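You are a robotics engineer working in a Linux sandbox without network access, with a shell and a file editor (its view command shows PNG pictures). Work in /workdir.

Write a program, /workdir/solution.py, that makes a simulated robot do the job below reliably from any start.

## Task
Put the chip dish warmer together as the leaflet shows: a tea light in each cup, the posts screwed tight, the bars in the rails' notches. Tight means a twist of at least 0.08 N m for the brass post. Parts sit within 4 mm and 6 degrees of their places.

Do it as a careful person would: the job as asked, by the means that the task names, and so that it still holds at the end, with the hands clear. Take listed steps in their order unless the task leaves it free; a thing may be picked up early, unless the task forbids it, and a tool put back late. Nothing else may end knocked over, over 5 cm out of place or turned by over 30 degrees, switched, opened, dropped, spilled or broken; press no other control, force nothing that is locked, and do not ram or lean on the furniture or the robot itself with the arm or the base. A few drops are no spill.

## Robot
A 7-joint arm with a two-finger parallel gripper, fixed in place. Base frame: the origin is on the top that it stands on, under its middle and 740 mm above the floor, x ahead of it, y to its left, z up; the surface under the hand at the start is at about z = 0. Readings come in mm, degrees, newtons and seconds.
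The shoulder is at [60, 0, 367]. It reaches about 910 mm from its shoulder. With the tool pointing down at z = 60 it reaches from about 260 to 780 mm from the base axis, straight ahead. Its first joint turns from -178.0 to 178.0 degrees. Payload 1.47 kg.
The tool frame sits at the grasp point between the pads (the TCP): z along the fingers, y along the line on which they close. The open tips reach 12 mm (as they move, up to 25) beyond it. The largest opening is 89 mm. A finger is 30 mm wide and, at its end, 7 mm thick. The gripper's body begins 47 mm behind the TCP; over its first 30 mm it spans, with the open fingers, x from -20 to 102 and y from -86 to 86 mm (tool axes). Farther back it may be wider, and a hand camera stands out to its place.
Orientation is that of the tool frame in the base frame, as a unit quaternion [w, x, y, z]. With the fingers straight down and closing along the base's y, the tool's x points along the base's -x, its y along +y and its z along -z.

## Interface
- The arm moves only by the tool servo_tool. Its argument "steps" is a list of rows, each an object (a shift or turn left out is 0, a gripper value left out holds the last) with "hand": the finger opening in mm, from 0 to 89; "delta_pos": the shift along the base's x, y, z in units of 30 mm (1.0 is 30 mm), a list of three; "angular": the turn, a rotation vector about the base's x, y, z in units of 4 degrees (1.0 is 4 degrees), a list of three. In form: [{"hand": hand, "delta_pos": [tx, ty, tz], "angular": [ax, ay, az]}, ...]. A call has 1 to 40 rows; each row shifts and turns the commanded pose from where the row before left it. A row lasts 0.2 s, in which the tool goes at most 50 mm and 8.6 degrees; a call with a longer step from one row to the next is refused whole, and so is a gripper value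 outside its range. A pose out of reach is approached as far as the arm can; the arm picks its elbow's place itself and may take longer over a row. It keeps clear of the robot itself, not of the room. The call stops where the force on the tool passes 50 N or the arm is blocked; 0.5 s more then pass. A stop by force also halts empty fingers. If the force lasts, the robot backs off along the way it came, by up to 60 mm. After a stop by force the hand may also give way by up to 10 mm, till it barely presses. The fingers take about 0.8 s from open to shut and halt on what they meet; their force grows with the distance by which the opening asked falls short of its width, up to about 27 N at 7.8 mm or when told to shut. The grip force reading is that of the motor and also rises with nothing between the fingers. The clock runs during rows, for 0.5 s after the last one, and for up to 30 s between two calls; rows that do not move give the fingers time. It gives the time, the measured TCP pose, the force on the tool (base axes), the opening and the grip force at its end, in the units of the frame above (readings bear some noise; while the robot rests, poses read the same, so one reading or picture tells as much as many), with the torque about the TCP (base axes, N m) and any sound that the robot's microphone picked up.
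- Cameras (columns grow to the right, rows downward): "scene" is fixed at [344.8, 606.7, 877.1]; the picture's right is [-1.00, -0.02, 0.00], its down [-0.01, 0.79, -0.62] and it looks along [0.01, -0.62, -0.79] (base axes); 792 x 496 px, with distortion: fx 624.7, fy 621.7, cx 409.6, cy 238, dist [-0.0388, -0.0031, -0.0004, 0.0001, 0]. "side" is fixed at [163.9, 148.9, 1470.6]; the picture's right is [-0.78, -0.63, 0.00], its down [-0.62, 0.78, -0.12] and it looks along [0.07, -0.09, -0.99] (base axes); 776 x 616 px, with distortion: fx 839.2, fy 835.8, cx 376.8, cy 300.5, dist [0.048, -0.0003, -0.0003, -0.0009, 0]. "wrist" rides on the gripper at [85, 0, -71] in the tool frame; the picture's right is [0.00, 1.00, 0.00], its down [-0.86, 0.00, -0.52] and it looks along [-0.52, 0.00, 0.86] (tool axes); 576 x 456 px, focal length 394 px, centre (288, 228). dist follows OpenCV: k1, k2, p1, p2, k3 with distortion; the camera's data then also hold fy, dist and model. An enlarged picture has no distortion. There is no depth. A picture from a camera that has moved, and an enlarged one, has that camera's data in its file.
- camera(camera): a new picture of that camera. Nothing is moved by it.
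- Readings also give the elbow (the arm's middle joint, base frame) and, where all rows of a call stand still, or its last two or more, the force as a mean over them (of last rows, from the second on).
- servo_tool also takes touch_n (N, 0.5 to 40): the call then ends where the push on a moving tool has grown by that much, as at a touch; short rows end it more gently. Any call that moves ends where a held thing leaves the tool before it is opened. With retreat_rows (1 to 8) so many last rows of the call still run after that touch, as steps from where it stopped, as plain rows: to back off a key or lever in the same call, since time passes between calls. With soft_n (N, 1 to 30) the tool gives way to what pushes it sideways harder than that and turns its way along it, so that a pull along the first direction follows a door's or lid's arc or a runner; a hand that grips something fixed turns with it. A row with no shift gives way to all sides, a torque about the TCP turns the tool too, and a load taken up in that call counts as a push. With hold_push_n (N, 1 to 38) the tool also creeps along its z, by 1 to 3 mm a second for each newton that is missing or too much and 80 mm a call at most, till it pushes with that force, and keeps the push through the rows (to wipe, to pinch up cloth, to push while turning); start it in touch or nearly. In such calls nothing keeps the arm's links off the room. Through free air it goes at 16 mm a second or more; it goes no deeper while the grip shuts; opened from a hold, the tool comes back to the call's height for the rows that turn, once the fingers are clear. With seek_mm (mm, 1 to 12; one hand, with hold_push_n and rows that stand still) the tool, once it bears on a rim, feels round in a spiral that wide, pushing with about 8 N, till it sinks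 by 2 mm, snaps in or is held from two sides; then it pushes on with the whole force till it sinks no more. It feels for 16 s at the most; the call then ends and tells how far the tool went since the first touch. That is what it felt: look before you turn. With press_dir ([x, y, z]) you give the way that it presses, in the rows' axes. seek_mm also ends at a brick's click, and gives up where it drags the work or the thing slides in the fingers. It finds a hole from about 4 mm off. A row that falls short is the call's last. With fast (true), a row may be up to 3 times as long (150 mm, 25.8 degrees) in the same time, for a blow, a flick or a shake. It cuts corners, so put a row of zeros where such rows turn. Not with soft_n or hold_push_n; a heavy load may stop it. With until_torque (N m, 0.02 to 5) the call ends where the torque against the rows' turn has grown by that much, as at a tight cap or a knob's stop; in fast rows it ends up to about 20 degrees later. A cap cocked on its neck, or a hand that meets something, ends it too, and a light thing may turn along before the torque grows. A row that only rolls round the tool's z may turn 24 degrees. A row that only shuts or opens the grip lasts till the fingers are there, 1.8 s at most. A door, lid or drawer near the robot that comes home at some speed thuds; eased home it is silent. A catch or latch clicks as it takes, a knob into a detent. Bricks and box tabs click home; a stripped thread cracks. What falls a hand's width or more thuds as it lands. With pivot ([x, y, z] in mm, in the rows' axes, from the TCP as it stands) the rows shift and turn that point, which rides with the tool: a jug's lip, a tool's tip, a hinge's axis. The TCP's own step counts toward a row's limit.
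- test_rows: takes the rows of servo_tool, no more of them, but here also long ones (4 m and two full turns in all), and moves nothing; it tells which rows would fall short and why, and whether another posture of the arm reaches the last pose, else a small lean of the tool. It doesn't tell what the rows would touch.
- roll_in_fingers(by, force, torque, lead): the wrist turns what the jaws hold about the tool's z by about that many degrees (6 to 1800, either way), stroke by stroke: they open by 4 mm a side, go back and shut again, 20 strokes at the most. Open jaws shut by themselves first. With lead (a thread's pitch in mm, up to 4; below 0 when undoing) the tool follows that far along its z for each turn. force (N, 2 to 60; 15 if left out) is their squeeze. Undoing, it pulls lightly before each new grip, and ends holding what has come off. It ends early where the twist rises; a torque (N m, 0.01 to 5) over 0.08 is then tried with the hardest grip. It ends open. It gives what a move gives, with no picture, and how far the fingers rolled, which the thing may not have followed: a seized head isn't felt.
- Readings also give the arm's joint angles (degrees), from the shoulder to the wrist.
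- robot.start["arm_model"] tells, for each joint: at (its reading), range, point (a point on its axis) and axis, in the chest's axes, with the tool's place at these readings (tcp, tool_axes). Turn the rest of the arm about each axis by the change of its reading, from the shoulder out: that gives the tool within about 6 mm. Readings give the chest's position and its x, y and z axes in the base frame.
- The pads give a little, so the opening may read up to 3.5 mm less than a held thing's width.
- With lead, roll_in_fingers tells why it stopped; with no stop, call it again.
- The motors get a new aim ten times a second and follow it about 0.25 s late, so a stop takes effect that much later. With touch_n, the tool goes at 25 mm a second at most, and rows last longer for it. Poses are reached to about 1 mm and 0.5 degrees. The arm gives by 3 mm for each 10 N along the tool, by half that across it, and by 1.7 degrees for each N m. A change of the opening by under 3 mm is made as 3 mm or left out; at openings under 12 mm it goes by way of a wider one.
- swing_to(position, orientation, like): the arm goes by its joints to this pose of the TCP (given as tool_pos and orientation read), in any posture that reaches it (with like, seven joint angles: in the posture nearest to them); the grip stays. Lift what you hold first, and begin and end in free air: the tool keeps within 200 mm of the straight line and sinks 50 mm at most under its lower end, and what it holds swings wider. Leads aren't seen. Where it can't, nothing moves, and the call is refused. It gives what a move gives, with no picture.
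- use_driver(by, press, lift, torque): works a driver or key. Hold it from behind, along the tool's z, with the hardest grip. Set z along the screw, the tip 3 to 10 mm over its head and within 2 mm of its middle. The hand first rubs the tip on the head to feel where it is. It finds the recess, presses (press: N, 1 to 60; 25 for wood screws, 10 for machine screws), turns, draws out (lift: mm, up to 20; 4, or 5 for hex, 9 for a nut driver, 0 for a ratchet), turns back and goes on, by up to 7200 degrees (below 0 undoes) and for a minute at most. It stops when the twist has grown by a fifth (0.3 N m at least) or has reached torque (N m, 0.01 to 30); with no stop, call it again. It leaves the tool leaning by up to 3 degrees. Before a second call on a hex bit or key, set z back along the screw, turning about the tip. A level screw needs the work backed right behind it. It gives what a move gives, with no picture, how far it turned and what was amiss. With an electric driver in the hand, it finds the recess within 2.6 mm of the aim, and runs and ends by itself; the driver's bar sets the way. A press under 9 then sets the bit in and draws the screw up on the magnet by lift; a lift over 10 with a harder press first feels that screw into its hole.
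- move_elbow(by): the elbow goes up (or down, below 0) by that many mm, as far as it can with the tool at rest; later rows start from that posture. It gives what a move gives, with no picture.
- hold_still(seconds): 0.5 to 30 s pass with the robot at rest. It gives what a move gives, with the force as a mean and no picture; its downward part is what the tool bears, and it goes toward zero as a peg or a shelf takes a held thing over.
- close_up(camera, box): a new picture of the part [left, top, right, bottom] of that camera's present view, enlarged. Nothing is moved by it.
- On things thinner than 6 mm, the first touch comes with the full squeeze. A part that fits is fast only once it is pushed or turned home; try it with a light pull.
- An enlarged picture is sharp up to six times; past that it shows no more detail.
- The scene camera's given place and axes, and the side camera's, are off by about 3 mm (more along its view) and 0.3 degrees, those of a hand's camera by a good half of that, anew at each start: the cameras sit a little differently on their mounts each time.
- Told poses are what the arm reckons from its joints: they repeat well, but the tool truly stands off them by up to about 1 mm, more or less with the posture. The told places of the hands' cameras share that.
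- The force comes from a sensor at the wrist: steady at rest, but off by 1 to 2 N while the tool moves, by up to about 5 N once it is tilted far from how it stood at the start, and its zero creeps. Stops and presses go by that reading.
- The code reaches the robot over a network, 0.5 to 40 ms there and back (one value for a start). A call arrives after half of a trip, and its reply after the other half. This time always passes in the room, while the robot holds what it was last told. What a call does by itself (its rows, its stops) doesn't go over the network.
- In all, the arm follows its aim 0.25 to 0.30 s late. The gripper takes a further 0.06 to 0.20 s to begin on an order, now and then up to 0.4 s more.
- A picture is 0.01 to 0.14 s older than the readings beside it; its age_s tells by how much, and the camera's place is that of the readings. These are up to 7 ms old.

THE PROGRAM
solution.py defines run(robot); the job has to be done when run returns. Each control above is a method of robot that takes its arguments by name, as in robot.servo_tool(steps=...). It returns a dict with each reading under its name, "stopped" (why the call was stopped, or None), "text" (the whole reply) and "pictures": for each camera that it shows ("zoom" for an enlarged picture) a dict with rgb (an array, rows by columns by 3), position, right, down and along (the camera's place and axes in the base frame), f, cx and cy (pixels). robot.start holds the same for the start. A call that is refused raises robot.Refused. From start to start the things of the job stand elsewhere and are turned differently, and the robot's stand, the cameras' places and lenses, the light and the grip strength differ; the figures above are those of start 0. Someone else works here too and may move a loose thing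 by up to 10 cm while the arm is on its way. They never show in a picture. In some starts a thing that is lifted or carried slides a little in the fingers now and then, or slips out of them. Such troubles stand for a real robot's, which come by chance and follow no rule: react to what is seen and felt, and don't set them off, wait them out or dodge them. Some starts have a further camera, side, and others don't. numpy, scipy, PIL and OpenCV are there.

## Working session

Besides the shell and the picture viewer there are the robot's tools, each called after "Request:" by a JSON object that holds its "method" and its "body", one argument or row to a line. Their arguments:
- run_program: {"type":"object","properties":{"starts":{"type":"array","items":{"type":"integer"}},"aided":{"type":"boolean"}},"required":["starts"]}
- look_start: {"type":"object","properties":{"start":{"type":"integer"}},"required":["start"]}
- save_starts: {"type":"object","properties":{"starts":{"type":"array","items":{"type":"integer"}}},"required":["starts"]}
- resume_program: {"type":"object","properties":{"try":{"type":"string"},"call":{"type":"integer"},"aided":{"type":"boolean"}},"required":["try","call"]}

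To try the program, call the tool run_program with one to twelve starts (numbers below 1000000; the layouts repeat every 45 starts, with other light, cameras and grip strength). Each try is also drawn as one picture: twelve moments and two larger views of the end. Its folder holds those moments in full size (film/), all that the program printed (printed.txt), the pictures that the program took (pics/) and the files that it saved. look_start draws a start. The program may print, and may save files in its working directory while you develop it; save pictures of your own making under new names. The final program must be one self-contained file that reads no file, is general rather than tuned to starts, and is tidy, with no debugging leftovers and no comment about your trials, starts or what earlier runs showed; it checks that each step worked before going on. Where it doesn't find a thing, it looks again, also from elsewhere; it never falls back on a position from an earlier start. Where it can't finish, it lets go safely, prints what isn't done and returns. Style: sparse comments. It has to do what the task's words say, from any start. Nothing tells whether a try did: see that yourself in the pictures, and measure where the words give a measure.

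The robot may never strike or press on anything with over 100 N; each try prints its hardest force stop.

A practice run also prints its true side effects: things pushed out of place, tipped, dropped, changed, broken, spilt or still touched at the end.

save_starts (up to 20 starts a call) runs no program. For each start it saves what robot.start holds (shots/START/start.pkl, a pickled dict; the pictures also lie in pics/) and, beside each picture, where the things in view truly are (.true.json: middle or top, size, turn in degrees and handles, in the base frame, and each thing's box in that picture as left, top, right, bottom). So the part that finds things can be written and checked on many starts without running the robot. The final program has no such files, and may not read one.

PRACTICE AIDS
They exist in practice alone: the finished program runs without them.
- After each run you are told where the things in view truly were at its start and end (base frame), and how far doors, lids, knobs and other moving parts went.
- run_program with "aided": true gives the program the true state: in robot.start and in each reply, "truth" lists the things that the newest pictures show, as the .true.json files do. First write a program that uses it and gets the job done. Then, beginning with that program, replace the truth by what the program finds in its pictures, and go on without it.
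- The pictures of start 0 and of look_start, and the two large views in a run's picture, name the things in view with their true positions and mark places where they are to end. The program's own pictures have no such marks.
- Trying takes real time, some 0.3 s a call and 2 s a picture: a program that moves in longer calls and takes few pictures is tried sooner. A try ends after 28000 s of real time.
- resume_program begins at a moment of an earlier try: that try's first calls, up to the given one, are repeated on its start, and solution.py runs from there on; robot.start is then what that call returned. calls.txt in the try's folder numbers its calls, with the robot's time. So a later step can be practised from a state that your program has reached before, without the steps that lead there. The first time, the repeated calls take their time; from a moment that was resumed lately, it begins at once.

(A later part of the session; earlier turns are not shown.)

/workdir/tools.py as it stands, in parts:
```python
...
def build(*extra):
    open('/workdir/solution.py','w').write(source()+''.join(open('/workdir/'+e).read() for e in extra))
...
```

```bash
cd /workdir && cat src/h_plan.py src/i_handle.py
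```

```text
# ---------------------------------------------------------------- planning

NOTHING = (math.inf, None, None)
BACK_OFF, SLIDE = 45.0, 30.0
LEANS = {lean: abs(lean) / 12 for lean in range(-30, 31, 10)}
SLANTS = {-40: 1.5, -35: 0.3, -30: 0.3, 45: 1.0, 50: 0.3, 55: 0.0, 60: 0.5}
GRIP_DEPTH = {CUP: 9.5, LIGHT: 9.0, POST: 25.0, RAIL: 12.0, BAR: 12.0}


def to_be_screwed(thing):
    return thing.shape is POST and upright(thing.pose)


def tips_apart(shape):
    """The opening with which the fingertips bear on the thing's top."""
    return 34 if shape is CUP else 0


def backed(tool, by=BACK_OFF):
    return tool.shifted(-by * tool.R[:, 2])


@functools.lru_cache(None)
def grip_pose(width, depth, lean):
    """The tool in a frame on top of what it grips (x ahead, z up), with the pads so deep and centred."""
    R = facing(0, lean)
    x, z = np.meshgrid(np.arange(-15.0, 16), tip_depth(width) - np.arange(35.0))
    pad = np.stack([x, 0 * x, z], -1).reshape(-1, 3) @ R.T
    bottom = pad[:, 2].min()
    return Pose((-pad[pad[:, 2] < bottom + depth, 0].mean(), 0, -depth - bottom), R)


def top_side(shape, pose):
    """The direction that will point up when the thing rests level, as it lies now."""
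    _, y, z = pose.R.T
    if upright(pose):
        return z
    return y * np.sign(y[2]) if shape in (BAR, RAIL) else unit(Z - z * z[2])


def holds(shape, pose, righting):
    """Where the thing can be pinched: the direction along the pads, the part between them, and offsets along them."""
    x, _, z = pose.R.T
    body = pose(shape.solids[0].corners)
    if shape in (BAR, RAIL):
        offsets = (0, -12, 12, -24, 24, -45, 45, -58, 58) if shape is BAR else (0, -10, 10)
        return [(ahead, body, offsets) for ahead in (x, -x)]
    if upright(pose):
        return [(unit(np.cross(turn(Z, yaw) @ Y, z)), body, [0]) for yaw in range(0, 360, 15)]
    ways = [(ahead, body, (0, -7, 7, -14, 14) if shape is POST else [0]) for ahead in (z, -z)]
    if not righting:
        ways += [(unit(np.cross(ahead, Z)), pose(shape.corners), (-3, 3, -8, 8)) for ahead in (z, -z)]
    return ways


def grasps(shape, pose, righting=False):
    """Ways to take the thing from above: cost, tool pose and width. A quarter turn needs a slanted grasp."""
    up, depth, leans = top_side(shape, pose), GRIP_DEPTH[shape], LEANS
    if upright(pose):
        leans = {0: 0} if shape is POST else LEANS
    elif shape in (BAR, RAIL):
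        depth -= 1
    else:
        depth, leans = shape.solids[0].radius + 8, SLANTS if righting else LEANS
    for ahead, part, offsets in holds(shape, pose, righting):
        R = np.column_stack([ahead, np.cross(up, ahead), up])
        low, high = (part @ R).min(0), (part @ R).max(0)
        frame, width = Pose(R @ (*(low + high)[:2] / 2, high[2]), R), round(high[1] - low[1])
        for lean, offset in itertools.product(leans, offsets):
            tool = frame.shifted(offset * ahead) * grip_pose(width, depth, lean)
            if leans is not SLANTS or tool.R[:, 2] @ pose.R[:, 2] < 0:
                cost = abs(offset) / 12 + leans[lean] + 7 * (width > 60)
                yield cost + strain(tool) + strain(backed(tool)) / 2, tool, width


def opening_for(room, tool, width, thing, pose):
    """The widest opening with which the hand can come to the thing at this pose, and what that costs."""
    skin, needed = hand_skin(width)
    if (tool(skin)[:, 2] - needed).min() > room.support(pose.p) and room.clearance([tool], width, [thing]) > 0:
        way = [backed(tool, by) for by in (0, 15, 30, BACK_OFF)]
        for cost, spare in ((0, 22), (1, 15), (3, 9)):
            skin, needed = hand_skin(round(width + spare))
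            if (room.clearance(way, width + spare, [thing]) > 0
                    and (thing.shape.distance(pose.local(tool(skin))) > needed).all()):
                cost += 2 * (room.clearance([tool.shifted(6 * Z)], width + spare, [thing]) < 4)
                return cost + (max(0, 125 - room.headroom(wrist_of(tool) + SHOULDER)) / 25) ** 2, width + spare
    return math.inf, None


def best_release(room, thing, held, width, places, now):
    """The easiest of the (cost, pose) places for a thing so held: cost, place and opening."""
    options = []
    for cost, place in places:
        tool = place * held.inv()
        options.append((cost + strain(tool) + abs(twist_of(tool) - twist_of(now)) / 200, place, tool))
    best = NOTHING
    for cost, place, tool in sorted(options, key=first)[:100]:
        if cost >= best[0]:
            break
        extra, opening = opening_for(room, tool, width, thing, place)
        best = min(best, (cost + extra + strain(backed(tool)) / 2, place, opening), key=first)
    return best


def doubt(room, tool):
    return sum(4 * tool.near(failed, 30, 25) for failed in room.failed_grasps)


def best_grasp(room, thing, places, now=None):
    """The easiest grasp that also serves for one of the places: cost, tool pose, and details
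    (the width held, the opening before that, and the tool's pose at that place)."""
    options = []
    righting = not upright(thing.pose) and any(upright(place) for _, place in places)
    for cost, tool, width in grasps(thing.shape, thing.pose, righting):
        options.append((cost + doubt(room, tool) + (0 if now is None or backed(tool).near(now, 10, 9) else 3), tool, width))
    best, least = NOTHING, min(map(first, places), default=math.inf)
    for cost, tool, width in sorted(options, key=first):
        if cost + least >= best[0] - 0.5:
            break
        extra, opening = opening_for(room, tool, width, thing, thing.pose)
        if cost + extra < best[0]:
            held = tool.inv() * thing.pose
            later, place, _ = best_release(room, thing, held, width, places, tool)
            if place:
                best = min(best, (cost + extra + later, tool, (width, opening, place * held.inv())), key=first)
    return best


def best_slide(room, thing, places):
    """How a thing that can't be gripped is best slid, with the fingertips on its top: cost, tool pose and shift."""
    pose, width, best = thing.pose, tips_apart(thing.shape), NOTHING
    points, spot = pose(thing.shape.skin), spot_of(thing.shape, pose)
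    top = points[np.linalg.norm((points - spot.p)[:, :2], axis=1) < 25, 2].max()
    for way in range(0, 360, 30):
        frame = flat(*spot.p[:2], top, heading(spot.R[:, 0]) + way)
        shift = frame.R @ X * SLIDE
        gaps = [room.distance(points + k * shift + 2.5 * Z, [thing], ground=False).min() for k in (0, 0.3, 0.7)]
        if min(gaps) < min(gaps[0] - 1, 3) or room.support(pose.p + shift) != room.support(pose.p):
            continue
        thing.pose = pose.shifted(0.7 * shift)
        later = min(best_grasp(room, thing, places)[0], 30) + (25 - min(gaps[-1], 25)) / 3
        thing.pose = pose
        for yaw, lean in itertools.product(range(0, 360, 90), (0, -15, -30, 15)):
            tool = frame * flat(-4, 0, 0, yaw) * grip_pose(width, 0.5, lean)
            cost = later + strain(tool) + abs(lean) / 10 + yaw % 180 / 45 + doubt(room, tool)
            if cost < best[0] and room.clearance([backed(tool, 3), backed(tool, 3).shifted(shift)], width, [thing]) > 0:
                best = (cost, tool, shift)
    return best


def turned_places(shape, pose, step=15):
    """The pose and those that look the same."""
    return [(0, pose * flat(0, 0, 0, yaw)) for yaw in range(0, 360, 180 if shape in (BAR, RAIL) else step)]


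def free_places(room, thing, attitude=np.eye(3), away_from=None):
    """Roomy places on the board, within easy reach and on the way to the plate, each with its cost."""
    shape, spots = thing.shape, []
    height = -(shape.corners @ attitude[2]).min()
    yaws = range(0, 180, 30) if shape in (BAR, RAIL) else [0]
    for u, v, yaw in itertools.product(range(-360, 361, 30), range(-130, 101, 25), yaws):
        pose = room.board * flat(u, v, height, yaw) * Pose(R=attitude)
        cost = (across(pose.p - thing.pose.p) + across(pose.p - room.plate.pose.p) / 2) / 150
        cost += abs(across(pose.p - SHOULDER) - 390) / 70
        if (BOARD.distance(room.board.local(pose(shape.corners * 1.15)) * [1, 1, 0] - Z) < 0).all():
            spots.append((cost, pose))
    places = []
    for cost, pose in sorted(spots, key=first):
        points = pose(shape.skin[::3])
        spare = room.distance(points, [thing], ground=False).min()
        if away_from:
            spare = min(spare, PLATE.distance(away_from.local(points)).min())
        if spare > 16:
            places += [(cost + (40 - spare) / 6, Pose(pose.p, p.R @ attitude))
                       for _, p in turned_places(shape, Pose(pose.p, pose.R @ attitude.T), 30)]
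            if len(places) >= 200:
                break
    return places


def seat_places(thing, seat):
    """The poses in which the thing can go to this seat. A bar taken on its side goes into the notches aslant
    and settles when it is let go."""
    places = turned_places(thing.shape, seat)
    if upright(thing.pose):
        return places
    side = math.copysign(1, thing.pose.R[2, 1])
    return [(0, pose * Pose((0, -2.1 * side, 2.5), turn(X, 20 * side))) for _, pose in places]


def resting_places(room, thing, away_from=None):
    """Places for the thing as it lies. One on its side is laid so that it can be righted next."""
    shape = thing.shape

    def later(pose):
        if upright(pose):
            return 0
        if shape in (BAR, RAIL):
            return 8 * abs(pose.R[:, 0] @ unit((pose.p - SHOULDER) * [1, 1, 0]))
        cost, tool, width = min(grasps(shape, pose, righting=True), key=first)
        return cost + opening_for(room, tool, width, thing, pose)[0] if cost < 3 else 12

    attitude = turn_between(top_side(shape, thing.pose) @ thing.pose.R, Z)
    return [(cost + later(pose), pose) for cost, pose in free_places(room, thing, attitude, away_from)]


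def way_out(room, thing):
    """What it costs to bring the thing into the open, the thing, and the places for it."""
    places = resting_places(room, thing)
    cost = best_grasp(room, thing, places)[0]
    return cost if cost < math.inf else 30 + best_slide(room, thing, places)[0], thing, places


def plate_shift(room):
    """A pose near the plate's first one in which the hand can turn over each stud, and the things in its way."""
    def awkwardness(pose):
        cost = 0.0
        for stud in pose([(x, y, 60) for x, y in STUDS]):
            cost += (max(0, 235 - across(stud - SHOULDER)) / 10) ** 2
            cost += (max(0, 58 - STAND.distance(stud)) / 5) ** 2
        return cost + np.linalg.norm(pose.p - room.plate.pose.p) / 40

    def in_the_way(pose):
        return [t for t in room.things if any(PLATE.distance(p.local(t.pose(t.shape.skin))).min() < 8
                                              for p in in_steps(room.plate.pose, [pose], 15))]

    home = room.board.shifted((PLATE_TOP - BOARD_TOP) * Z)
    options = [home.shifted(turn(Z, way) @ X * by).turned(Z, yaw)
               for way, by, yaw in itertools.product(range(0, 360, 10), (20, 30, 40), range(-20, 21, 5))]
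    best = (awkwardness(room.plate.pose) - 3, None, [])
    for cost, pose in sorted(((awkwardness(p) + abs(wrap(heading(p.R[:, 0]) - heading(home.R[:, 0]))) / 20, p)
                              for p in options), key=first):
        if cost >= best[0]:
            break
        blocking = in_the_way(pose)
        best = min(best, (cost + sum(2 if t.shape.radius < 50 else 5 for t in blocking), pose, blocking), key=first)
    return best[1:]


# ---------------------------------------------------------------- handling things

SURVEY = [(255, 135), (275, -70), (0, -10), (-280, -60), (-280, 90)]
OUTSKIRTS = [(400, 0), (330, 270), (120, 260), (100, -130), (-120, -130), (-450, 0), (-420, 180)]
OVERHEAD = 45.0

Load = collections.namedtuple("Load", "thing held width")


class Handler:
    """Looks for things, picks them up and sets them down."""

    def __init__(self, robot):
        self.robot, self.arm = robot, Arm(robot)
        self.room = self.load = self.grasp = None

    def lowest_part(self, width):
        return self.load.held(self.load.thing.shape.skin) if self.load else fingers(round(width)).corners

    def spare(self, tools, width):
        """The least room round the hand and its load at these poses."""
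        skip, part = [self.load.thing] if self.load else [], self.lowest_part(width)
        return min(self.room.clearance(tools, width, skip),
                   self.room.distance(np.vstack([t(part) for t in tools]), skip).min())

    def route(self, goal, width):
        """The lowest path to the goal on which the hand and its load stay clear."""
        arm, part = self.arm, self.lowest_part(width)
        wanted = min(11, self.spare([arm.aim], width) - 2, self.spare([goal], width) - 2)
        nearest = min(215, across(wrist_of(arm.aim)) - 3, across(wrist_of(goal)) - 3)
        lowest = min(arm.aim.p[2], goal.p[2])
        if across(goal.p - arm.aim.p) > 30:
            lowest += max(0, OVERHEAD - min(t.at_height(lowest)(part)[:, 2].min() for t in (arm.aim, goal)))
        best = (min(wanted, 2) - 1, None)
        for rise, bulge in sorted(itertools.product((0, 25, 50, 80, 120, 170, 240), (0, 30, 70, 130)), key=sum):
            for path in arcs(arm.aim, goal, lowest + rise, bulge):
                tools = in_steps(arm.aim, path, 25) or [goal]
                if best[0] < wanted and min(across(wrist_of(t)) for t in tools) >= nearest:
                    best = max(best, (self.spare(tools, width) - (rise + bulge) / 100, path), key=first)
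        return best[1]

    def rise(self, height):
        """Lifts the hand into the open, stepping aside where the arm would meet the robot's body."""
        arm = self.arm
        for way in (0, 90, 0, -90, -90, 180, 0, 90):
            outward = (arm.aim.p - SHOULDER) * [1, 1, 0]
            high = arm.aim.shifted(-max(0, across(outward) - 480) * unit(outward)).at_height(max(arm.aim.p[2], height))
            if not jammed(arm.follow(self.route(high, arm.width) or [high], rest=1)) or arm.tool.p[2] > 200:
                return
            aside = in_steps(arm.aim, [arm.aim.shifted(turn(Z, heading(outward) + way) @ (45, 0, 10))], 10)
            if self.spare(aside, arm.width) > min(2, self.spare([arm.aim], arm.width) - 1):
                arm.follow(aside, touch_n=8)

    def regroup(self, goal, onward, rolling, unease):
        """Swings to a posture high over the goal, if one promises less unease than this."""
        arm, linkage, way = self.arm, self.arm.linkage, heading(goal.p - SHOULDER)
        hub = Pose(SHOULDER + turn(Z, way) @ (340, 0, -50), facing(way))
        postures = linkage.postures(hub)
        costs = linkage.forecast(postures, hub, arcs(hub, goal, goal.p[2] + 40)[0] + onward, rolling, self.room)
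        costs += np.abs(postures - arm.joints).max(1) / 150
        better = [postures[k] for k in np.argsort(costs)[:6] if costs[k] < unease - 1]
        if better:
            self.rise(hub.p[2])
        for posture in better:
            if arm.tool.p[2] < 200 or arm.swing(hub, posture):
                return

    def travel(self, goal, hand=None, onward=(), rolling=False):
        """Goes to the goal, in a posture that also serves for the poses that are to follow."""
        arm, onward = self.arm, list(onward)
        width, bearable = max(hand or 0, arm.width), 9 if self.load else 2.5

        def outlook(path):
            return arm.linkage.forecast(arm.joints[None], arm.aim, path + onward, rolling, self.room)[0]

        path = self.route(goal, width)
        unease = outlook(path) if path else math.inf
        for _ in range(2):
            if unease > bearable:
                self.regroup(goal, onward, rolling, unease)
                path = self.route(goal, width)
            stopped = arm.follow(path, hand=hand, rest=2) if path else "the way is blocked"
            if stopped and not jammed(stopped):
                break
            unease = math.inf if stopped else outlook([])
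            if unease < 2 * bearable:
                break
        if stopped:
            raise Setback(stopped)
        arm.settle()

    def look(self):
        return self.arm.view(*self.arm.picture())

    def picture_of(self, point, distance=340.0, twist=0.0):
        """A picture of the point from as straight above as the arm can take it."""
        options = []
        for lean, side in itertools.product(range(25, -31, -5), (0, -30, 30, -60, 60, -90, 90)):
            R = facing(heading(point - SHOULDER) + twist + side, lean)
            tool = Pose(point - R @ self.arm.mount((0, 0, distance)), R)
            options.append((strain(tool) + abs(lean - 20) / 20 + abs(side) / 60, tool))
        for cost, tool in sorted(options, key=first):
            if cost < math.inf and self.room.clearance([tool], 89) > 15:
                self.travel(tool, hand=89)
                return self.arm.picture()
        raise Setback("no place to look from")

    def fit_plate(self, view, afresh=False):
        """The plate's pose: near the known one, or wherever the view shows it."""
        room, starts = self.room, [self.room.plate.pose]
        if afresh:
            starts += [fit(PLATE, start, [view], (8, 8, 0.3, 0.05, 0.05, 3))[1]
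                       for start in starts + find_plate(view, room.plate.pose)]
            if len(room.installed(RAIL)) == 2:  # they hide most of the plate's outline
                score, pose = best_fit(BOTH_RAILS, starts, [view.without(room.installed(BAR))],
                                       (3, 3, 0.3, 0.05, 0.05, 1.5))
                if score > 0.3:
                    return pose
        view = view.without(room.placed([room.plate]))
        score, pose = best_fit(PLATE_FACE, starts, [view], (2, 2, 0.2, 0.03, 0.03, 0.7), reach=1.6)
        if score < (0.23 if afresh else 0.15) or filled(PLATE_FACE, pose, [view])[0] < 0.75:
            raise Setback("the plate is not where it was")
        return pose

    def take_stock(self, views):
        """Adds the missing parts that the views show."""
        room = self.room
        for shape, count in COUNTS.items():
            missing = count - sum(t.shape is shape for t in room.things)
            if missing > 0:
                known = room.placed([] if shape is BAR else [room.plate]) + room.fixtures()[:2]
                room.things += detect(shape, [view.without(known) for view in views], room, missing)

    def search(self, near, shape=None):
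        """Looks round, beginning at this point, till no part is missing or one of this shape is at hand."""
        room = self.room
        spots = [sorted((room.board((u, v, 0)) for u, v in group), key=lambda p: np.linalg.norm(p - near))
                 for group in (SURVEY, OUTSKIRTS)]
        for point in [near] + spots[0] + spots[1]:
            if len(room.things) >= sum(COUNTS.values()) or room.loose(shape):
                return
            with contextlib.suppress(Setback):
                self.take_stock([self.arm.view(*self.picture_of(point))])

    def refit(self, thing, views):
        """Measures the thing anew; forgets it if it has gone, or has moved between the views."""
        room, shape = self.room, thing.shape
        starts = resting_poses(shape, spot_of(shape, thing.pose), views[0], room) + [(thing.pose, TILTED)]
        pose = fit_resting(shape, starts, views, room)[1]
        if not all(plausible(shape, fit(shape, pose, [view], SNUG, reach=1.0)[0], pose, [view]) for view in views):
            room.things.remove(thing)
            raise Setback(f"the {shape.name} is not where it was")
        roll = heading(pose.R[2]) - heading(thing.pose.R[2])  # keeps the same side uppermost
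        thing.pose = pose * flat(0, 0, 0, roll - wrap(roll, 180) if shape in (BAR, RAIL) else roll)

    def straddle(self, thing, places):
        """Brings the fingers round the thing so that it can go to one of the places."""
        arm, now, from_above = self.arm, None, []
        if thing.shape is POST and not upright(thing.pose):  # seen end on, its ends look alike
            from_above = [arm.view(*self.picture_of(thing.pose.p, 190))]
            self.refit(thing, from_above)
        for _ in range(4):
            _, tool, details = best_grasp(self.room, thing, places, now)
            if tool is None:
                raise Setback(f"no way to take the {thing.shape.name}")
            width, opening, release = details
            if now and backed(tool).near(now, 10, 9):
                break
            self.grasp, onward = tool, [tool] + arcs(tool, release, release.p[2] + 45)[0]
            self.travel(backed(tool), opening, onward, rolling=to_be_screwed(thing))
            self.refit(thing, [self.look()] + from_above)
            now = arm.aim
        else:
            raise Setback(f"the {thing.shape.name} can't be made out")
        arm.move([backed(tool, 34), tool], step=5, hand=opening, touch_n=6)
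        arm.align(tool, 0.4 if to_be_screwed(thing) else 1.3)
        held = arm.tool.inv() * thing.pose
        held.p[1] = (tool.inv() * thing.pose).p[1]
        self.load = Load(thing, held, width)

    def pick(self, thing, places):
        self.straddle(thing, places)
        arm, low, unloaded = self.arm, self.arm.aim, self.arm.force[2]
        arm.move([low.shifted(20 * Z)], step=10, hand=0, wait=2)
        if not self.holding():
            raise Setback(f"the grip missed the {thing.shape.name}")
        if unloaded - arm.force[2] > 9:
            arm.follow([low], step=4)
            self.let_go(self.load.width + 12)
            raise Setback(f"the {thing.shape.name} is stuck")
        self.grasp = None

    def holding(self):
        return abs(self.arm.width - self.load.width) < 3.6

    def carry(self, places, height):
        """Takes the load to so high over the best of the places; returns that place and the opening for it."""
        thing, held, width = self.load
        _, place, opening = best_release(self.room, thing, held.shifted(1.5 * Z), width, places, self.arm.aim)
        if place is None:
            raise Setback(f"no way to set the {thing.shape.name} down")
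        tool = place * held.inv()
        self.travel(tool.shifted(height * Z), onward=[tool], rolling=to_be_screwed(thing))
        return place, min(opening, width + 15)

    def refit_load(self, view):
        """Measures how the load sits between the fingers."""
        (thing, held, width), tool = self.load, self.arm.tool
        if not self.holding():
            raise Setback(f"the {thing.shape.name} has slipped out")
        view = view.without([(t.shape, t.pose) for t in self.room.things if t.shape is thing.shape and t is not thing])
        fits = []
        for share, slack in ((1.0, (2, 0.7, 0.7, 0.3, 0.7, 0.3)), (0.88, (6, 0.7, 5, 1.5, 8, 1.5))):
            score, pose = fit(thing.shape, tool * held, [view], slack, tool.R, reach=slack[0])
            fits.append((share * score, pose))
        score, pose = max(fits, key=first)
        if score > 0.15:
            self.load = Load(thing, tool.inv() * pose, width)
        thing.pose = tool * self.load.held

    def lower(self, place, height, tolerance=0.4):
        """Lowers the load onto its place, feeling its way for the last `height`; returns how far it stays above."""
        arm, tool = self.arm, place * self.load.held.inv()
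        arm.move([tool.shifted((height + 3) * Z)], step=5, touch_n=8)
        arm.align(tool, tolerance)
        stopped = arm.follow([arm.aim.shifted(-(height + 5.5) * Z)], step=1.8, touch_n=4)
        if not self.holding():
            raise Setback(stopped or "the load has slipped out")
        return arm.tool.p[2] - tool.p[2]

    def let_go(self, opening):
        arm, load = self.arm, self.load
        load.thing.pose, self.load = arm.tool * load.held, None
        arm.follow([backed(arm.aim)], step=15, hand=opening, wait=2, rest=1)

    def set_down(self, places):
        place, opening = self.carry(places, 25)
        self.refit_load(self.look())
        self.lower(place, 3, tolerance=2)
        self.let_go(opening)

    def slide(self, thing, places):
        """Presses on the thing's top and draws it along; it follows by a part of the way."""
        arm, before = self.arm, thing.pose.p
        _, tool, shift = best_slide(self.room, thing, places)
        if tool is None:
            raise Setback(f"no way to move the {thing.shape.name}")
        self.grasp = tool
        self.travel(backed(tool), tips_apart(thing.shape), onward=[tool, tool.shifted(shift)])
        self.refit(thing, [self.look()])
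        tool = tool.shifted(thing.pose.p - before)
        arm.follow([backed(tool, 8), backed(tool, -4)], step=4, touch_n=3)
        arm.follow([arm.aim.shifted(shift)], step=3, wait=2, hold_push_n=7)
        arm.aim = arm.tool
        arm.move([backed(arm.aim)], step=15, rest=1)
        view = self.look().without(self.room.placed([thing, self.room.plate]))
        thing.pose = best_fit(thing.shape, [thing.pose.shifted(k / 5 * shift) for k in range(6)], [view], TILTED)[1]

    def relocate(self, thing, places):
        for _ in range(3):
            if best_grasp(self.room, thing, places)[1]:
                break
            self.slide(thing, places)
        self.pick(thing, places)
        self.set_down(places)
```

```bash
cd /workdir && cat src/j_job.py; echo -------; cat dev_hook.py; echo ------; cat res.py
```

```text
# ---------------------------------------------------------------- the job

SEATS = ([(CUP, flat(x, 0, 7)) for x in RINGS] + [(LIGHT, flat(x, 0, 13.5)) for x in RINGS]
         + [(POST, flat(x, y, 32.5)) for x, y in STUDS] + [(RAIL, seat) for seat in RAIL_SEATS]
         + [(BAR, flat(x, 0, 65.7, 90)) for x in sorted(NOTCHES, key=abs)])
# How far over its seat each part is let go or begins to thread, and how far it is lowered into it before that.
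SHORT = {CUP: 0.0, LIGHT: 2.5, POST: 3.8, RAIL: 0.0, BAR: 0.0}
ENTRY = {CUP: 3.0, LIGHT: 7.5, POST: 8.2, RAIL: 15.0, BAR: 8.0}
STROKE, TIGHT = 240.0, 0.16
TOO_HARD = 22


class Job(Handler):
    def assemble(self):
        self.persist(self.survey)
        self.persist(self.slide_plate)
        for _ in range(3):
            for shape, seat in self.open_seats():
                self.persist(self.install, shape, seat)
            self.persist(self.inspect)
            if not self.open_seats():
                return

    def open_seats(self):
        things = self.room.things if self.room else []
        return [(shape, seat) for shape, seat in SEATS if not any(t.seat is seat for t in things)]

    def persist(self, step, *arguments):
        for _ in range(10):
            try:
                return step(*arguments)
            except Setback as setback:
                print(f"Trying again: {setback}.")
                if self.grasp:
                    self.room.failed_grasps.append(self.grasp)
                    self.grasp = None
                with contextlib.suppress(Setback):
                    self.recover()
        raise Setback("too many setbacks")

    def free_hand(self):
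        """Sets down what the hand holds and draws it back."""
        arm, room = self.arm, self.room
        if self.load and self.holding():
            thing = self.load.thing
            with contextlib.suppress(Setback):
                arm.move([arm.aim.shifted(20 * Z)], step=10)
                thing.pose = arm.tool * self.load.held
                self.set_down(resting_places(room, thing))
        if self.load and self.holding():
            arm.follow([arm.aim.at_height(TABLE_TOP)], step=4, touch_n=5)
        if self.load:
            room.things.remove(self.load.thing)
            opening, self.load = max(self.load.width, arm.width) + 9, None
            arm.follow([], hand=min(opening, 89))
        if arm.tool.p[2] < 130:
            arm.follow([backed(arm.aim, 30)], step=15)

    def recover(self):
        """Frees the hand and looks anew at everything near it."""
        if self.room is None:
            return
        room, spot = self.room, self.arm.tool.p * [1, 1, 0] + BOARD_TOP * Z
        self.free_hand()
        view = self.arm.view(*self.picture_of(spot, 300))
        over_plate = self.measure_plate()
        room.things = [t for t in room.things if t.seat or not view.sees(t.pose(t.shape.skin)).all()]
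        for shape, seat in self.open_seats():
            if seat in room.tried_seats:
                self.verify(shape, seat, over_plate)
        self.take_stock([view])

    def survey(self):
        """Finds the plate, roughly with the scene camera, and then everything with the wrist camera."""
        arm, self.room = self.arm, None
        picture = self.robot.camera(camera="scene")["pictures"]["scene"]
        plates = find_plate(View(picture, camera_of(picture)))
        try:
            if not plates:
                raise Setback("the plate doesn't show")
            self.room = Room(plates[0])
            pictures = [self.picture_of(self.room.board((u, v, 0))) for u, v in SURVEY]
            arm.calibrate(pictures)
            views = [arm.view(*picture) for picture in pictures]
            self.room = Room(self.fit_plate(views[SURVEY.index((0, -10))], afresh=True))
        except Setback:
            self.room = None
            aside = Pose(R=turn(Z, -35 if arm.aim.p[1] > 0 else 35)) * arm.aim
            arm.move([arm.aim.at_height(350), aside.at_height(350)])
            raise
        self.take_stock(views)
        self.search(self.room.board((*OUTSKIRTS[0], 0)))

    def measure_plate(self):
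        view = self.arm.view(*self.picture_of(self.room.plate.pose.p, 280))
        self.room.move_plate(self.fit_plate(view, afresh=True))
        return view

    def slide_plate(self):
        """Drags the plate clear of the robot's stand, by one of its far studs and then the other."""
        room = self.room
        goal, blocking = plate_shift(room)
        if goal is None:
            return
        for thing in blocking:
            self.relocate(thing, resting_places(room, thing, away_from=goal))
        for _ in range(6):
            left, stud = max((across(goal(stud) - room.plate.pose(stud)), stud)
                             for stud in ((-STUD_X, -STUD_Y, 0), (STUD_X, -STUD_Y, 0)))
            if left < 5:
                return
            self.drag(stud, goal(stud))
            self.measure_plate()
        raise Setback("the plate doesn't follow")

    def drag(self, stud, target):
        """Pinches the stud, with the fingers closing along its way, and takes it to the target."""
        arm, room, width = self.arm, self.room, 2 * STUD.solids[0].radius
        way, height = heading(target - room.plate.pose(stud)), (tip_depth(width) + 2) * Z
        tool = min((Pose(room.plate.pose(stud) + height, facing(way + side)) for side in (90, -90)), key=strain)
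        self.travel(backed(tool), width + 22, onward=[tool, tool.shifted(target - room.plate.pose(stud))])
        room.move_plate(self.fit_plate(self.look()))
        tool = Pose(room.plate.pose(stud) + height, tool.R)
        arm.move([backed(tool, 18), tool], step=5, touch_n=6)
        arm.move([], hand=0)
        if abs(arm.width - width) < 3.6:
            end = Pose((*target[:2], tool.p[2]), tool.R)
            with contextlib.suppress(Setback):
                arm.move([end], step=4, rest=2, touch_n=32)
                arm.align(end, 1.5)
        arm.move([backed(arm.aim)], step=15, hand=width + 22, wait=2)

    def install(self, shape, seat):
        """Fetches the handiest part of this shape, standing it up or moving it into the open first if need be."""
        room = self.room
        self.search(room.plate.pose.p, shape)
        self.tighten_posts_on_studs()
        if (shape, seat) not in self.open_seats():
            return
        if not room.loose(shape):
            raise Setback(f"no {shape.name} is to be seen")
        strays = [t for t in room.things if not t.seat and room.support(t.pose.p) > BOARD_TOP + 5]
        for thing in strays:
            if thing.shape is not shape:
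                self.relocate(thing, resting_places(room, thing))

        def next_step(thing):
            if upright(thing.pose) or shape is BAR:
                places = seat_places(thing, room.plate.pose * seat.shifted(SHORT[shape] * Z))
            else:
                places = free_places(room, thing)
            return best_grasp(room, thing, places)[0], thing, places

        things = [t for t in strays if t.shape is shape] or room.loose(shape)
        for _ in range(7):
            for group in ([t for t in things if upright(t.pose)], things):
                cost, thing, places = min(map(next_step, group), key=first, default=NOTHING)
                if cost <= TOO_HARD:
                    break
            if cost > TOO_HARD:
                _, thing, places = min((way_out(room, t) for t in things), key=first)
                self.relocate(thing, places)
            elif upright(thing.pose) or shape is BAR:
                self.pick(thing, places)
                return self.insert(seat, places)
            else:
                self.relocate(thing, places)
                thing.pose = flat(*thing.pose.p[:2], BOARD_TOP - shape.bounds.low[2], heading(thing.pose.R[:, 0]))
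            things = [thing]
        raise Setback(f"the {shape.name} can't be brought to its place")

    def tighten_posts_on_studs(self):
        """A post that already stands on a stud may be fast to it, so it isn't lifted."""
        for thing, (shape, seat) in itertools.product(self.room.loose(POST), self.open_seats()):
            home = self.room.plate.pose * seat
            if shape is POST and upright(thing.pose) and across(thing.pose.p - home.p) < 12:
                thing.pose = home
                self.straddle(thing, turned_places(POST, home))
                self.finish(seat, self.load.width + 15)

    def aim_at(self, shape, place):
        """Measures the load and what it goes onto; returns the corrected place."""
        room, view = self.room, self.look()
        seat = room.plate.pose.inv() * place
        self.refit_load(view)
        room.move_plate(self.fit_plate(view))
        place = room.plate.pose * seat
        if shape is POST:
            guides = [(STUD, room.plate.pose * flat(*seat.p[:2], 0))]
        else:
            under = {LIGHT: CUP, BAR: RAIL}.get(shape)
            guides = [(under, t.pose) for t in room.things
                      if t.shape is under and t.seat and across(t.pose.p - place.p) < under.radius]
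        view, shifts = view.without([(shape, self.load.thing.pose)]), []
        for guide, expected in guides:
            score, pose = fit(guide, expected, [view], (1.5, 1.5, 0.2, 0.05, 0.05, 0.2), reach=1.6)
            shifts += [pose.p - expected.p] * (score > 0.25)
        return place.shifted(np.mean(shifts or [0 * Z], axis=0) * [1, 1, 0])

    def insert(self, seat, places):
        thing, arm, room = self.load.thing, self.arm, self.room
        shape = thing.shape
        room.tried_seats += [seat] * (shape is not POST)
        for _ in range(3):
            place, opening = self.carry(places, ENTRY[shape] + 27)
            place = self.aim_at(shape, place)
            places, home = [(0, place)], (place * self.load.held.inv()).p[2] + max(ENTRY[shape] / 2, 2.2)
            self.lower(place, ENTRY[shape])
            if arm.tool.p[2] > home:
                arm.call("servo_tool", steps=[{}] * 3, hold_push_n=6, seek_mm=3, press_dir=[0, 0, -1])
            if arm.tool.p[2] < home:
                break
            arm.move([arm.aim.shifted(15 * Z)], step=10)
        else:
            raise Setback(f"the {shape.name} won't go in")
        self.finish(seat, opening)

    def finish(self, seat, opening):
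        """Leaves the load at its seat, screwed tight if it is a post."""
        room, thing = self.room, self.load.thing
        tight = thing.shape is not POST or self.screw()
        self.let_go(opening)
        if not tight:
            raise Setback("the post won't tighten")
        room.tried_seats.append(seat)
        if not self.verify(thing.shape, seat, self.look()):
            raise Setback(f"the {thing.shape.name} doesn't sit right")

    def screw(self):
        """Turns the post down in strokes and then in small steps, reading the twist at rest. Ends open."""
        arm, start, tight = self.arm, self.arm.joints[6], False
        pressing = arm.tool.p - 0.5 * Z
        go_back = functools.partial(arm.roll, at=pressing + 1.5 * Z, per_row=23, hand=self.load.width + 8, wait=2)
        for _ in range(9):
            if go_back(-STROKE / 2 - arm.joints[6]):
                return False
            idle = arm.torque[2]
            stopped = arm.roll(STROKE, pressing, 12, hand=0, wait=1, until_torque=0.08)
            for _ in range(8 if stopped and "torque" in stopped else 0):
                stopped = arm.roll(6, arm.aim.p, 2, rest=2)
                tight = arm.torque[2] - idle > TIGHT
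                if tight or stopped:
                    break
            if tight or stopped or not self.holding():
                break
        go_back(start - arm.joints[6])
        return tight

    def verify(self, shape, seat, view):
        """Notes what the view shows at a seat: the part in its place (True), a loose one astray, or none."""
        room, home = self.room, self.room.plate.pose * seat
        room.things = [t for t in room.things if t.shape is not shape or across(t.pose.p - home.p) > 15]
        view = view.without([(t.shape, t.pose) for t in room.things if t.pose.p[2] > home.p[2] + 3])
        tight = fit(shape, home, [view], (1.5, 1.5, 0.7, 0.5, 0.5, 0.5), reach=2)
        loose = fit(shape, home, [view], (6, 6, 6, 8, 8, 8), reach=6)
        score, pose = loose if 0.85 * loose[0] > tight[0] + 0.03 else tight
        if score < 0.18 or not coloured(shape, score, filled(shape, pose, [view])[0]):
            return False
        sits = pose.near(home, 4, 5)
        room.things.append(Thing(shape, home, seat) if sits else Thing(shape, pose))
        return sits

    def inspect(self):
        view = self.measure_plate()
        for shape, seat in SEATS:
            if shape is BAR:
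                self.verify(shape, seat, view)

    def withdraw(self):
        if self.room:
            with contextlib.suppress(self.robot.Refused):
                self.free_hand()
                self.rise(220)


def run(robot):
    job = Job(robot)
    try:
        job.assemble()
    except (Setback, robot.Refused) as trouble:
        print(f"Stopping: {trouble}.")
    job.withdraw()
    missing = collections.Counter(shape.name for shape, _ in job.open_seats())
    print("Not installed: " + ", ".join(f"{n} x {name}" for name, n in missing.items()) if missing else "All assembled.")
-------

# ---- development hooks
import pickle, time as _time, traceback, builtins
LOGF=[]
def print(*a,**k):
    if SPY is None: return builtins.print(*a,**k)
    if not LOGF: LOGF.append(open('log.txt','a',buffering=1))
    builtins.print(*a,file=LOGF[0])
    if str(a[0])[:6] in ('Trying','Stoppi','All as','Not in'): builtins.print(f'#{SPY.n}',*a)
NAME={'candle cup':CUP,'tea light':LIGHT,'brass post':POST,'notched rail':RAIL,'grid bar':BAR}
BYNAME={s.name:s for s in COUNTS}
class Spy:
    def __init__(s,r): s.r=r; s.start=r.start; s.Refused=r.Refused; s.n=globals().get('CALL0',0); s.truth=r.start.get('truth'); s.t=r.start.get('time',0)
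    def __getattr__(s,k):
        f=getattr(s.r,k)
        def g(**kw):
            w0=_time.time(); t0=s.t
            try: r=f(**kw)
            except s.Refused as e: print(f'  #{s.n} REFUSED',k,str(e)[:250]); raise
            if any('out of reach' in q for q in r): print(f'  #{s.n+1} REACH',np.round(r['joint angles']),r['elbow'],[l for l in r['text'].split(chr(10)) if 'out of reach' in l][0][:250])
            s.n+=1; s.t=r.get('time',s.t); c=COST.setdefault(k,[0,0,0]); c[0]+=1; c[1]+=s.t-t0; c[2]+=_time.time()-w0
            if k=='roll_in_fingers': print(f'  #{s.n} roll',r.get('fingers rolled'),r.get('strokes'),r['tool_pos'],r['wrist_torque'],np.round(r['joint angles']))
            if 'sound' in str(r.get('text')) or 'hear' in str(r.get('text')): print(f'  #{s.n} SOUND',[l for l in r['text'].split(chr(10)) if 'sound' in l or 'hear' in l])
            if r.get('truth'): s.truth=r['truth']
            if r.get('stopped') and "row's line" not in r['stopped'] and 'torque grew' not in r['stopped']: print(f'  #{s.n} {k} stopped:',r['stopped'][:110],r.get('wrist_force'))
            return r
        return g
COST={}; SPY=None; SHOTS=[]
ARM0={'arm_model': {'at': [83.47, -43.63, -62.46, 126.07, -38.42, 80.31, -143.16], 'range': [[-175.0, 175.0], [-116.0, 118.0], [-175.0, 175.0], [-3.0, 181.0], [-175.0, 175.0], [-95.0, 178.0], [-175.0, 175.0]], 'point': [[60.0, 0.0, 0.0], [60.0, 0.0, 0.0], [37.0, -200.9, 212.1], [85.3, -188.7, 228.9], [392.5, -18.7, 231.1], [392.5, -18.7, 231.1], [453.4, 26.8, 134.1]], 'axis': [[0.0, 0.0, 1.0], [-0.9935, 0.1137, 0.0], [-0.0784, -0.6855, 0.7238], [-0.3865, 0.6902, 0.6118], [0.789, 0.591, -0.1683], [-0.5996, 0.8003, -0.001], [0.0006, -0.0008, -1.0]], 'slides': [False, False, False, False, False, False, False], 'tcp': [453.5, 26.7, -15.7], 'tool_axes':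 [[-1.0, 0.0, -0.0006], [0.0, 1.0, -0.0008], [0.0006, -0.0008, -1.0]]}, 'chest position': [0.1, -0.0, 367.0]}
def err(shape,pose):
    T=[t for t in (SPY.truth or []) if NAME.get(t['name']) is shape]
    if not T: return ''
    t=min(T,key=lambda t:np.linalg.norm(t['centre']-pose.p))
    return f"e{(pose.p-t['centre']).round(1)} tilt {angle_between(pose.R[:,2],Z):.0f}/{t['tilt']}"
def overlay(view,items,label):
    im=np.ascontiguousarray((255*(view.rgb/255.)**.7).astype(np.uint8))
    for sh,pose in items:
        for u,v in view.project(outline(sh,pose,view)[0]): cv2.circle(im,(int(u+.5),int(v+.5)),0,(0,255,255),-1)
    cv2.putText(im,f'{SPY.n} {label}',(4,16),0,.55,(255,0,255),2)
    cv2.imwrite(f'o{SPY.n:04d}_{len(SHOTS)}.jpg',im[:,:,::-1],[1,93]); SHOTS.append(1)
def snapshot(job,label):
    r=job.room; P=lambda p: None if p is None else (p.p.tolist(),p.R.tolist())
    st=dict(call=SPY.n,plate=P(r.plate.pose),board=P(r.board),mount=P(job.arm.mount),aim=P(job.arm.aim),
        things=[(t.shape.name,P(t.pose),P(t.seat)) for t in r.things],load=job.load and (r.things.index(job.load[0]),P(job.load[1]),job.load[2]))
    pickle.dump(st,open(f'state{SPY.n}.pkl','wb')); print(f'-- #{SPY.n} t={SPY.t:.0f} {label}')
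def restore(robot,st):
    P=lambda p: None if p is None else Pose(*p)
    if 'arm_model' not in robot.start: robot.start=dict(robot.start,**ARM0)
    if 'wrist' not in (robot.start.get('pictures') or {}):
        robot.start=dict(robot.start); robot.start['pictures']={'wrist':dict(position=[0,0,0],right=X,down=Y,along=Z)}
    job=Job(robot); job.room=r=Room(P(st['plate'])); r.board=P(st['board']); job.arm.mount=P(st['mount']); job.arm.aim=P(st['aim'])
    for n,p,s in st['things']:
        t=Thing(BYNAME[n],P(p)); t.seat=s and min((q for sh,q in SEATS if sh is t.shape),key=lambda q:np.linalg.norm(q.p-s[0])); r.things.append(t)
    if st['load']: job.load=Load(r.things[st['load'][0]],P(st['load'][1]),(*st['load'],22)[2])
    return job
def after(cls,name,post):
    f=getattr(cls,name)
    def g(self,*a,**k):
        r=f(self,*a,**k); post(self,r,*a); return r
    setattr(cls,name,g)
LAST={}; INDEX=[]
def _index(s,r):
    INDEX.append(dict(call=SPY.n,tool=(r[1].p,r[1].R),width=r[2],mount=(s.mount.p,s.mount.R),truth=SPY.truth,pic={k:(cv2.imencode('.png',v)[1] if k=='rgb' else v) for k,v in r[0].items()}))
    pickle.dump(INDEX[-1],open(f'view{SPY.n:04d}.pkl','wb'))
after(Arm,'picture',_index)
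after(Handler,'look',lambda s,r: LAST.update(view=r))
def sf(sh,p,v): return f's{fit(sh,p,[v],(.05,)*6,reach=.6)[0]:.2f} f{filled(sh,p,[v])[0]:.2f}'
def _refit(s,r,t,vs): print(f'  #{SPY.n} refit',t.shape.name,err(t.shape,t.pose),*[sf(t.shape,t.pose,v) for v in vs],f'pin {pin_score(t.pose,vs):.2f}' if t.shape is POST and not upright(t.pose) else ''); overlay(vs[0],[(t.shape,t.pose)],'refit')
after(Handler,'refit',_refit)
_rl=Handler.refit_load
def _refit_load(s,view):
    h0=s.load[1]; _rl(s,view); t,h,_=s.load
    print(f'  #{SPY.n} load',t.shape.name,'shift',(h.p-h0.p).round(1),turn_vector(h.R@h0.R.T).round(1),err(t.shape,s.arm.tool*h),'w',s.arm.width,sf(t.shape,s.arm.tool*h,view))
    overlay(view,[(t.shape,s.arm.tool*h),(PLATE_FACE,s.room.plate.pose)],'load')
Handler.refit_load=_refit_load
def _fp(s,r,view,*a):
    print(f'  #{SPY.n} plate',s.room.plate.pose.local(r.p).round(1),round(heading(r.R[:,0])-heading(s.room.plate.pose.R[:,0]),2),sf(PLATE_FACE,r,view.without(s.room.placed([s.room.plate]))))
    if not s.load: overlay(view,[(PLATE_FACE,r)],'plate')
after(Handler,'fit_plate',_fp)
after(Handler,'lower',lambda s,r,*a: print(f'  #{SPY.n} above {r:.1f} F',s.arm.force,'J',np.round(s.arm.reply['joint angles'])))
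_sw=Arm.swing
def _swing(s,goal,like):
    j,t=s.joints,SPY.t; r=_sw(s,goal,like); print(f'  #{SPY.n} SWING',r,j.round(),'->',s.joints.round(),'off',np.abs(s.joints-like).max().round(),f'{SPY.t-t:.0f}s w{s.width:.0f}'); return r
Arm.swing=_swing
_fo=Arm.follow
def _follow(s,path,*a,**k):
    q=s.joints[None]
    for p in in_steps(s.aim,path,30,6): q=s.linkage.toward(q,p)
    j=s.joints; r=_fo(s,path,*a,**k)
    if np.abs(q[0]-s.joints).max()>15 and not r: print(f'  #{SPY.n} MISPREDICT',j.round(),'->',s.joints.round(),'foreseen',q[0].round())
    return r
Arm.follow=_follow
after(Handler,'pick',lambda s,r,t,*a: print(f'  #{SPY.n} picked {t.shape.name} at {t.pose.p.round()} lean {math.degrees(math.asin(s.arm.tool.R[2,0])):.0f} twist {twist_of(s.arm.tool):.0f} w {s.arm.width} Fz {s.arm.force[2]}'))
after(Handler,'set_down',lambda s,r,*a: snapshot(s,'set down'))
for _n in ('survey','slide_plate','insert','recover'): after(Job,_n,lambda s,r,*a,_n=_n: s.room and snapshot(s,_n))
after(Handler,'take_stock',lambda s,r,vs: (print('  stock',[(t.shape.name[:3],*t.pose.p.round().astype(int).tolist()) for t in s.room.things if not t.seat] if len(vs)==1 else len(s.room.things)),[overlay(v,s.room.placed(),'stock') for v in vs]))
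_st=Arm.settle
def _settle(s):
    if not s.tool.near(s.aim,2,1.2): print(f'  #{SPY.n} RESYNC',(s.tool.p-s.aim.p).round(1),turn_vector(s.tool.R@s.aim.R.T).round(1),np.round(s.joints))
    _st(s)
Arm.settle=_settle
after(Job,'drag',lambda s,r,*a: print(f'  #{SPY.n} dragged',a))
ROLLS=[]
after(Arm,'roll',lambda s,r,by,*a: ROLLS.append(f"{by:.0f}:{s.torque[2]:.2f}"+(f"!J{s.joints[6]:.0f}" if r else '')))
after(Job,'screw',lambda s,r: (print(f"  #{SPY.n} screwed",r,' '.join(ROLLS),np.round(s.arm.joints),'elbow',round(s.arm.reply['elbow'][2])),ROLLS.clear()))
def _verify(s,r,sh,seat,v):
    p=s.room.plate.pose*seat; sc,q=fit(sh,p,[v],(3,3,3,4,4,4),reach=3)
    print(f'  #{SPY.n} seated',sh.name,r,f'{sc:.2f} f{filled(sh,q,[v])[0]:.2f}',p.local(q.p).round(1),turn_vector(p.R.T@q.R).round(1),err(sh,p)); overlay(v,[(sh,q)],'seated')
after(Job,'verify',_verify)
_run=run
def report(): print({k:np.round(v).tolist() for k,v in COST.items()},'cpu',round(_time.process_time()))
def run(robot): _run(spy(robot)); report()
def spy(robot):
    global SPY; SPY=Spy(robot); np.set_printoptions(suppress=True,linewidth=200); return SPY
------
import sys,glob,re
for pat in sys.argv[1:]:
  for d in sorted(glob.glob(f'runs/{pat}*')):
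    print('==',d)
    for l in open((glob.glob(d+'/log.txt')+[d+'/printed.txt'])[0]):
        l=l.rstrip()
        m=re.search(r'e\[\s*(\S+)\s+(\S+)\s+(\S+?)\s*\]',l)
        big=m and max(abs(float(x)) for x in m.groups())>2.2
        a=re.search(r'above (\S+)',l)
        sh=re.search(r'shift \[\s*(\S+)\s+(\S+)\s+(\S+?)\s*\]',l)
        pl=re.search(r'plate \[\s*(\S+)\s+(\S+)',l)
        sc=re.search(r' s(0\.\d+)|True (0\.\d+)',l)
        if (big or any(k in l for k in ('Trying','Stopping','stopped','SWING','MISPRED','False','NO WAY','SOUND','ssembled','nstalled','cpu','Error','line ','stock','screwed','survey','slide','RESYNC','REFUSED','REACH','dragged')) or a and abs(float(a[1]))>2 
            or sh and max(abs(float(x)) for x in sh.groups())>2.5 or pl and max(abs(float(x)) for x in pl.groups())>2.5 or sc and float(sc[1] or sc[2])<0.24): print(l[:230])
```

```bash
cd /workdir && python3 -c "from tools import *; build('dev_hook.py')" && python3 -c "import ast;ast.parse(open('solution.py').read())" && grep -n "won't go in" -B14 -A14 runs/046*start82*/log.txt | cut -c1-220
```

```text
172-  #381 refit bar e[-0.5  0.6 -0.4] tilt 0/0 s0.54 f0.96 
173-  #383 picked bar at [ -55. -344.   18.] lean -0 twist 63 w 10.1 Fz -1.9
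174-  #385 load bar shift [ 4.5 -0.1 -0.3] [ 0.1 -0.8  0. ] e[ 2.7 -1.6 -0.5] tilt 1/0 w 10.1 s0.36 f1.00
175-  #385 plate [0.5 0.2 0. ] -0.05 s0.49 f0.98
176-  #390 above 7.4 F [ 0.  -0.2 -1.9] J [ 12. -48. -87. 166. -76.  50.  34.]
177-  #391 servo_tool stopped: stopped in row 3: it sank and bears again, or is held from two sides; the commanded pose is now the measured o [0.2, 0.2, -1.9]
178-  #394 load bar shift [ 0.7  0.  -0. ] [ 0. -0.  0.] e[ 3.7 -3.1 -0. ] tilt 0/1 w 10.1 s0.23 f1.00
179-  #394 plate [-0.1 -0.3  0. ] 0.01 s0.53 f0.99
180-  #399 above 7.3 F [-0.3 -0.4 -2. ] J [ 12. -46. -86. 167. -75.  48.  34.]
181-  #400 servo_tool stopped: stopped in row 3: it sank and bears again, or is held from two sides; the commanded pose is now the measured o [0.1, 0.1, -1.9]
182-  #403 load bar shift [ 0.2  0.  -0. ] [-0.  0.  0.] e[ 4.2 -3.2 -0.7] tilt 0/3 w 10.1 s0.23 f1.00
183-  #403 plate [0.2 0.1 0. ] 0.09 s0.54 f0.98
184-  #408 above 4.7 F [ 0.1 -0.1 -2. ] J [ 12. -44. -87. 167. -74.  45.  33.]
185-  #409 servo_tool stopped: stopped in row 3: it sank and bears again, or is held from two sides; the commanded pose is now the measured o [0.2, 0.3, -2.0]
186:Trying again: the bar won't go in.
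187-  #413 load bar shift [-5.3  0.  -0.3] [-0.   2.7 -0. ] e[-0.6  0.1 -0.2] tilt 3/3 w 10.1 s0.61 f0.96
188-  #415 above 0.5 F [-0.3  0.  -1. ] J [  28.  -51. -124.  134.  -74.   43.   37.]
189--- #416 t=828 set down
190-  #421 plate [-1.9 -0.3 -0.2] 0.2 s0.31 f0.97
191-  #421 seated bar False 0.11 f0.59 [-1.8 -0.5 -1. ] [0.4 0.2 0.2] e[-30.7 -39.5  -0.8] tilt 0/0
192-  stock [('bar', 63, -225, 18), ('bar', 70, -396, 18)]
193--- #421 t=833 recover
194-  #423 refit bar e[-0.9  0.7 -0.3] tilt 0/0 s0.56 f0.96 
195-  #425 picked bar at [  70. -396.   18.] lean -0 twist 13 w 10.1 Fz -2.2
196-  #427 load bar shift [ 4. -0. -1.] [ 0.  -1.6  0. ] e[ 2.3 -1.6  0.1] tilt 2/0 w 10.1 s0.37 f0.99
197-  #427 plate [1.5 0.8 0. ] -0.28 s0.49 f0.97
198-  #432 above 7.6 F [ 0.1 -0.2 -1.9] J [  8. -32. -82. 168. -65.  34.  27.]
199-  #433 servo_tool stopped: stopped in row 3: it sank and bears again, or is held from two sides; the commanded pose is now the measured o [0.3, 0.1, -2.0]
200-  #435 seated bar True 0.26 f0.99 [-0.5  1.2 -0.1] [-0.  -0.2 -0.1] e[ 0.3  2.4 -0.8] tilt 0/0
```

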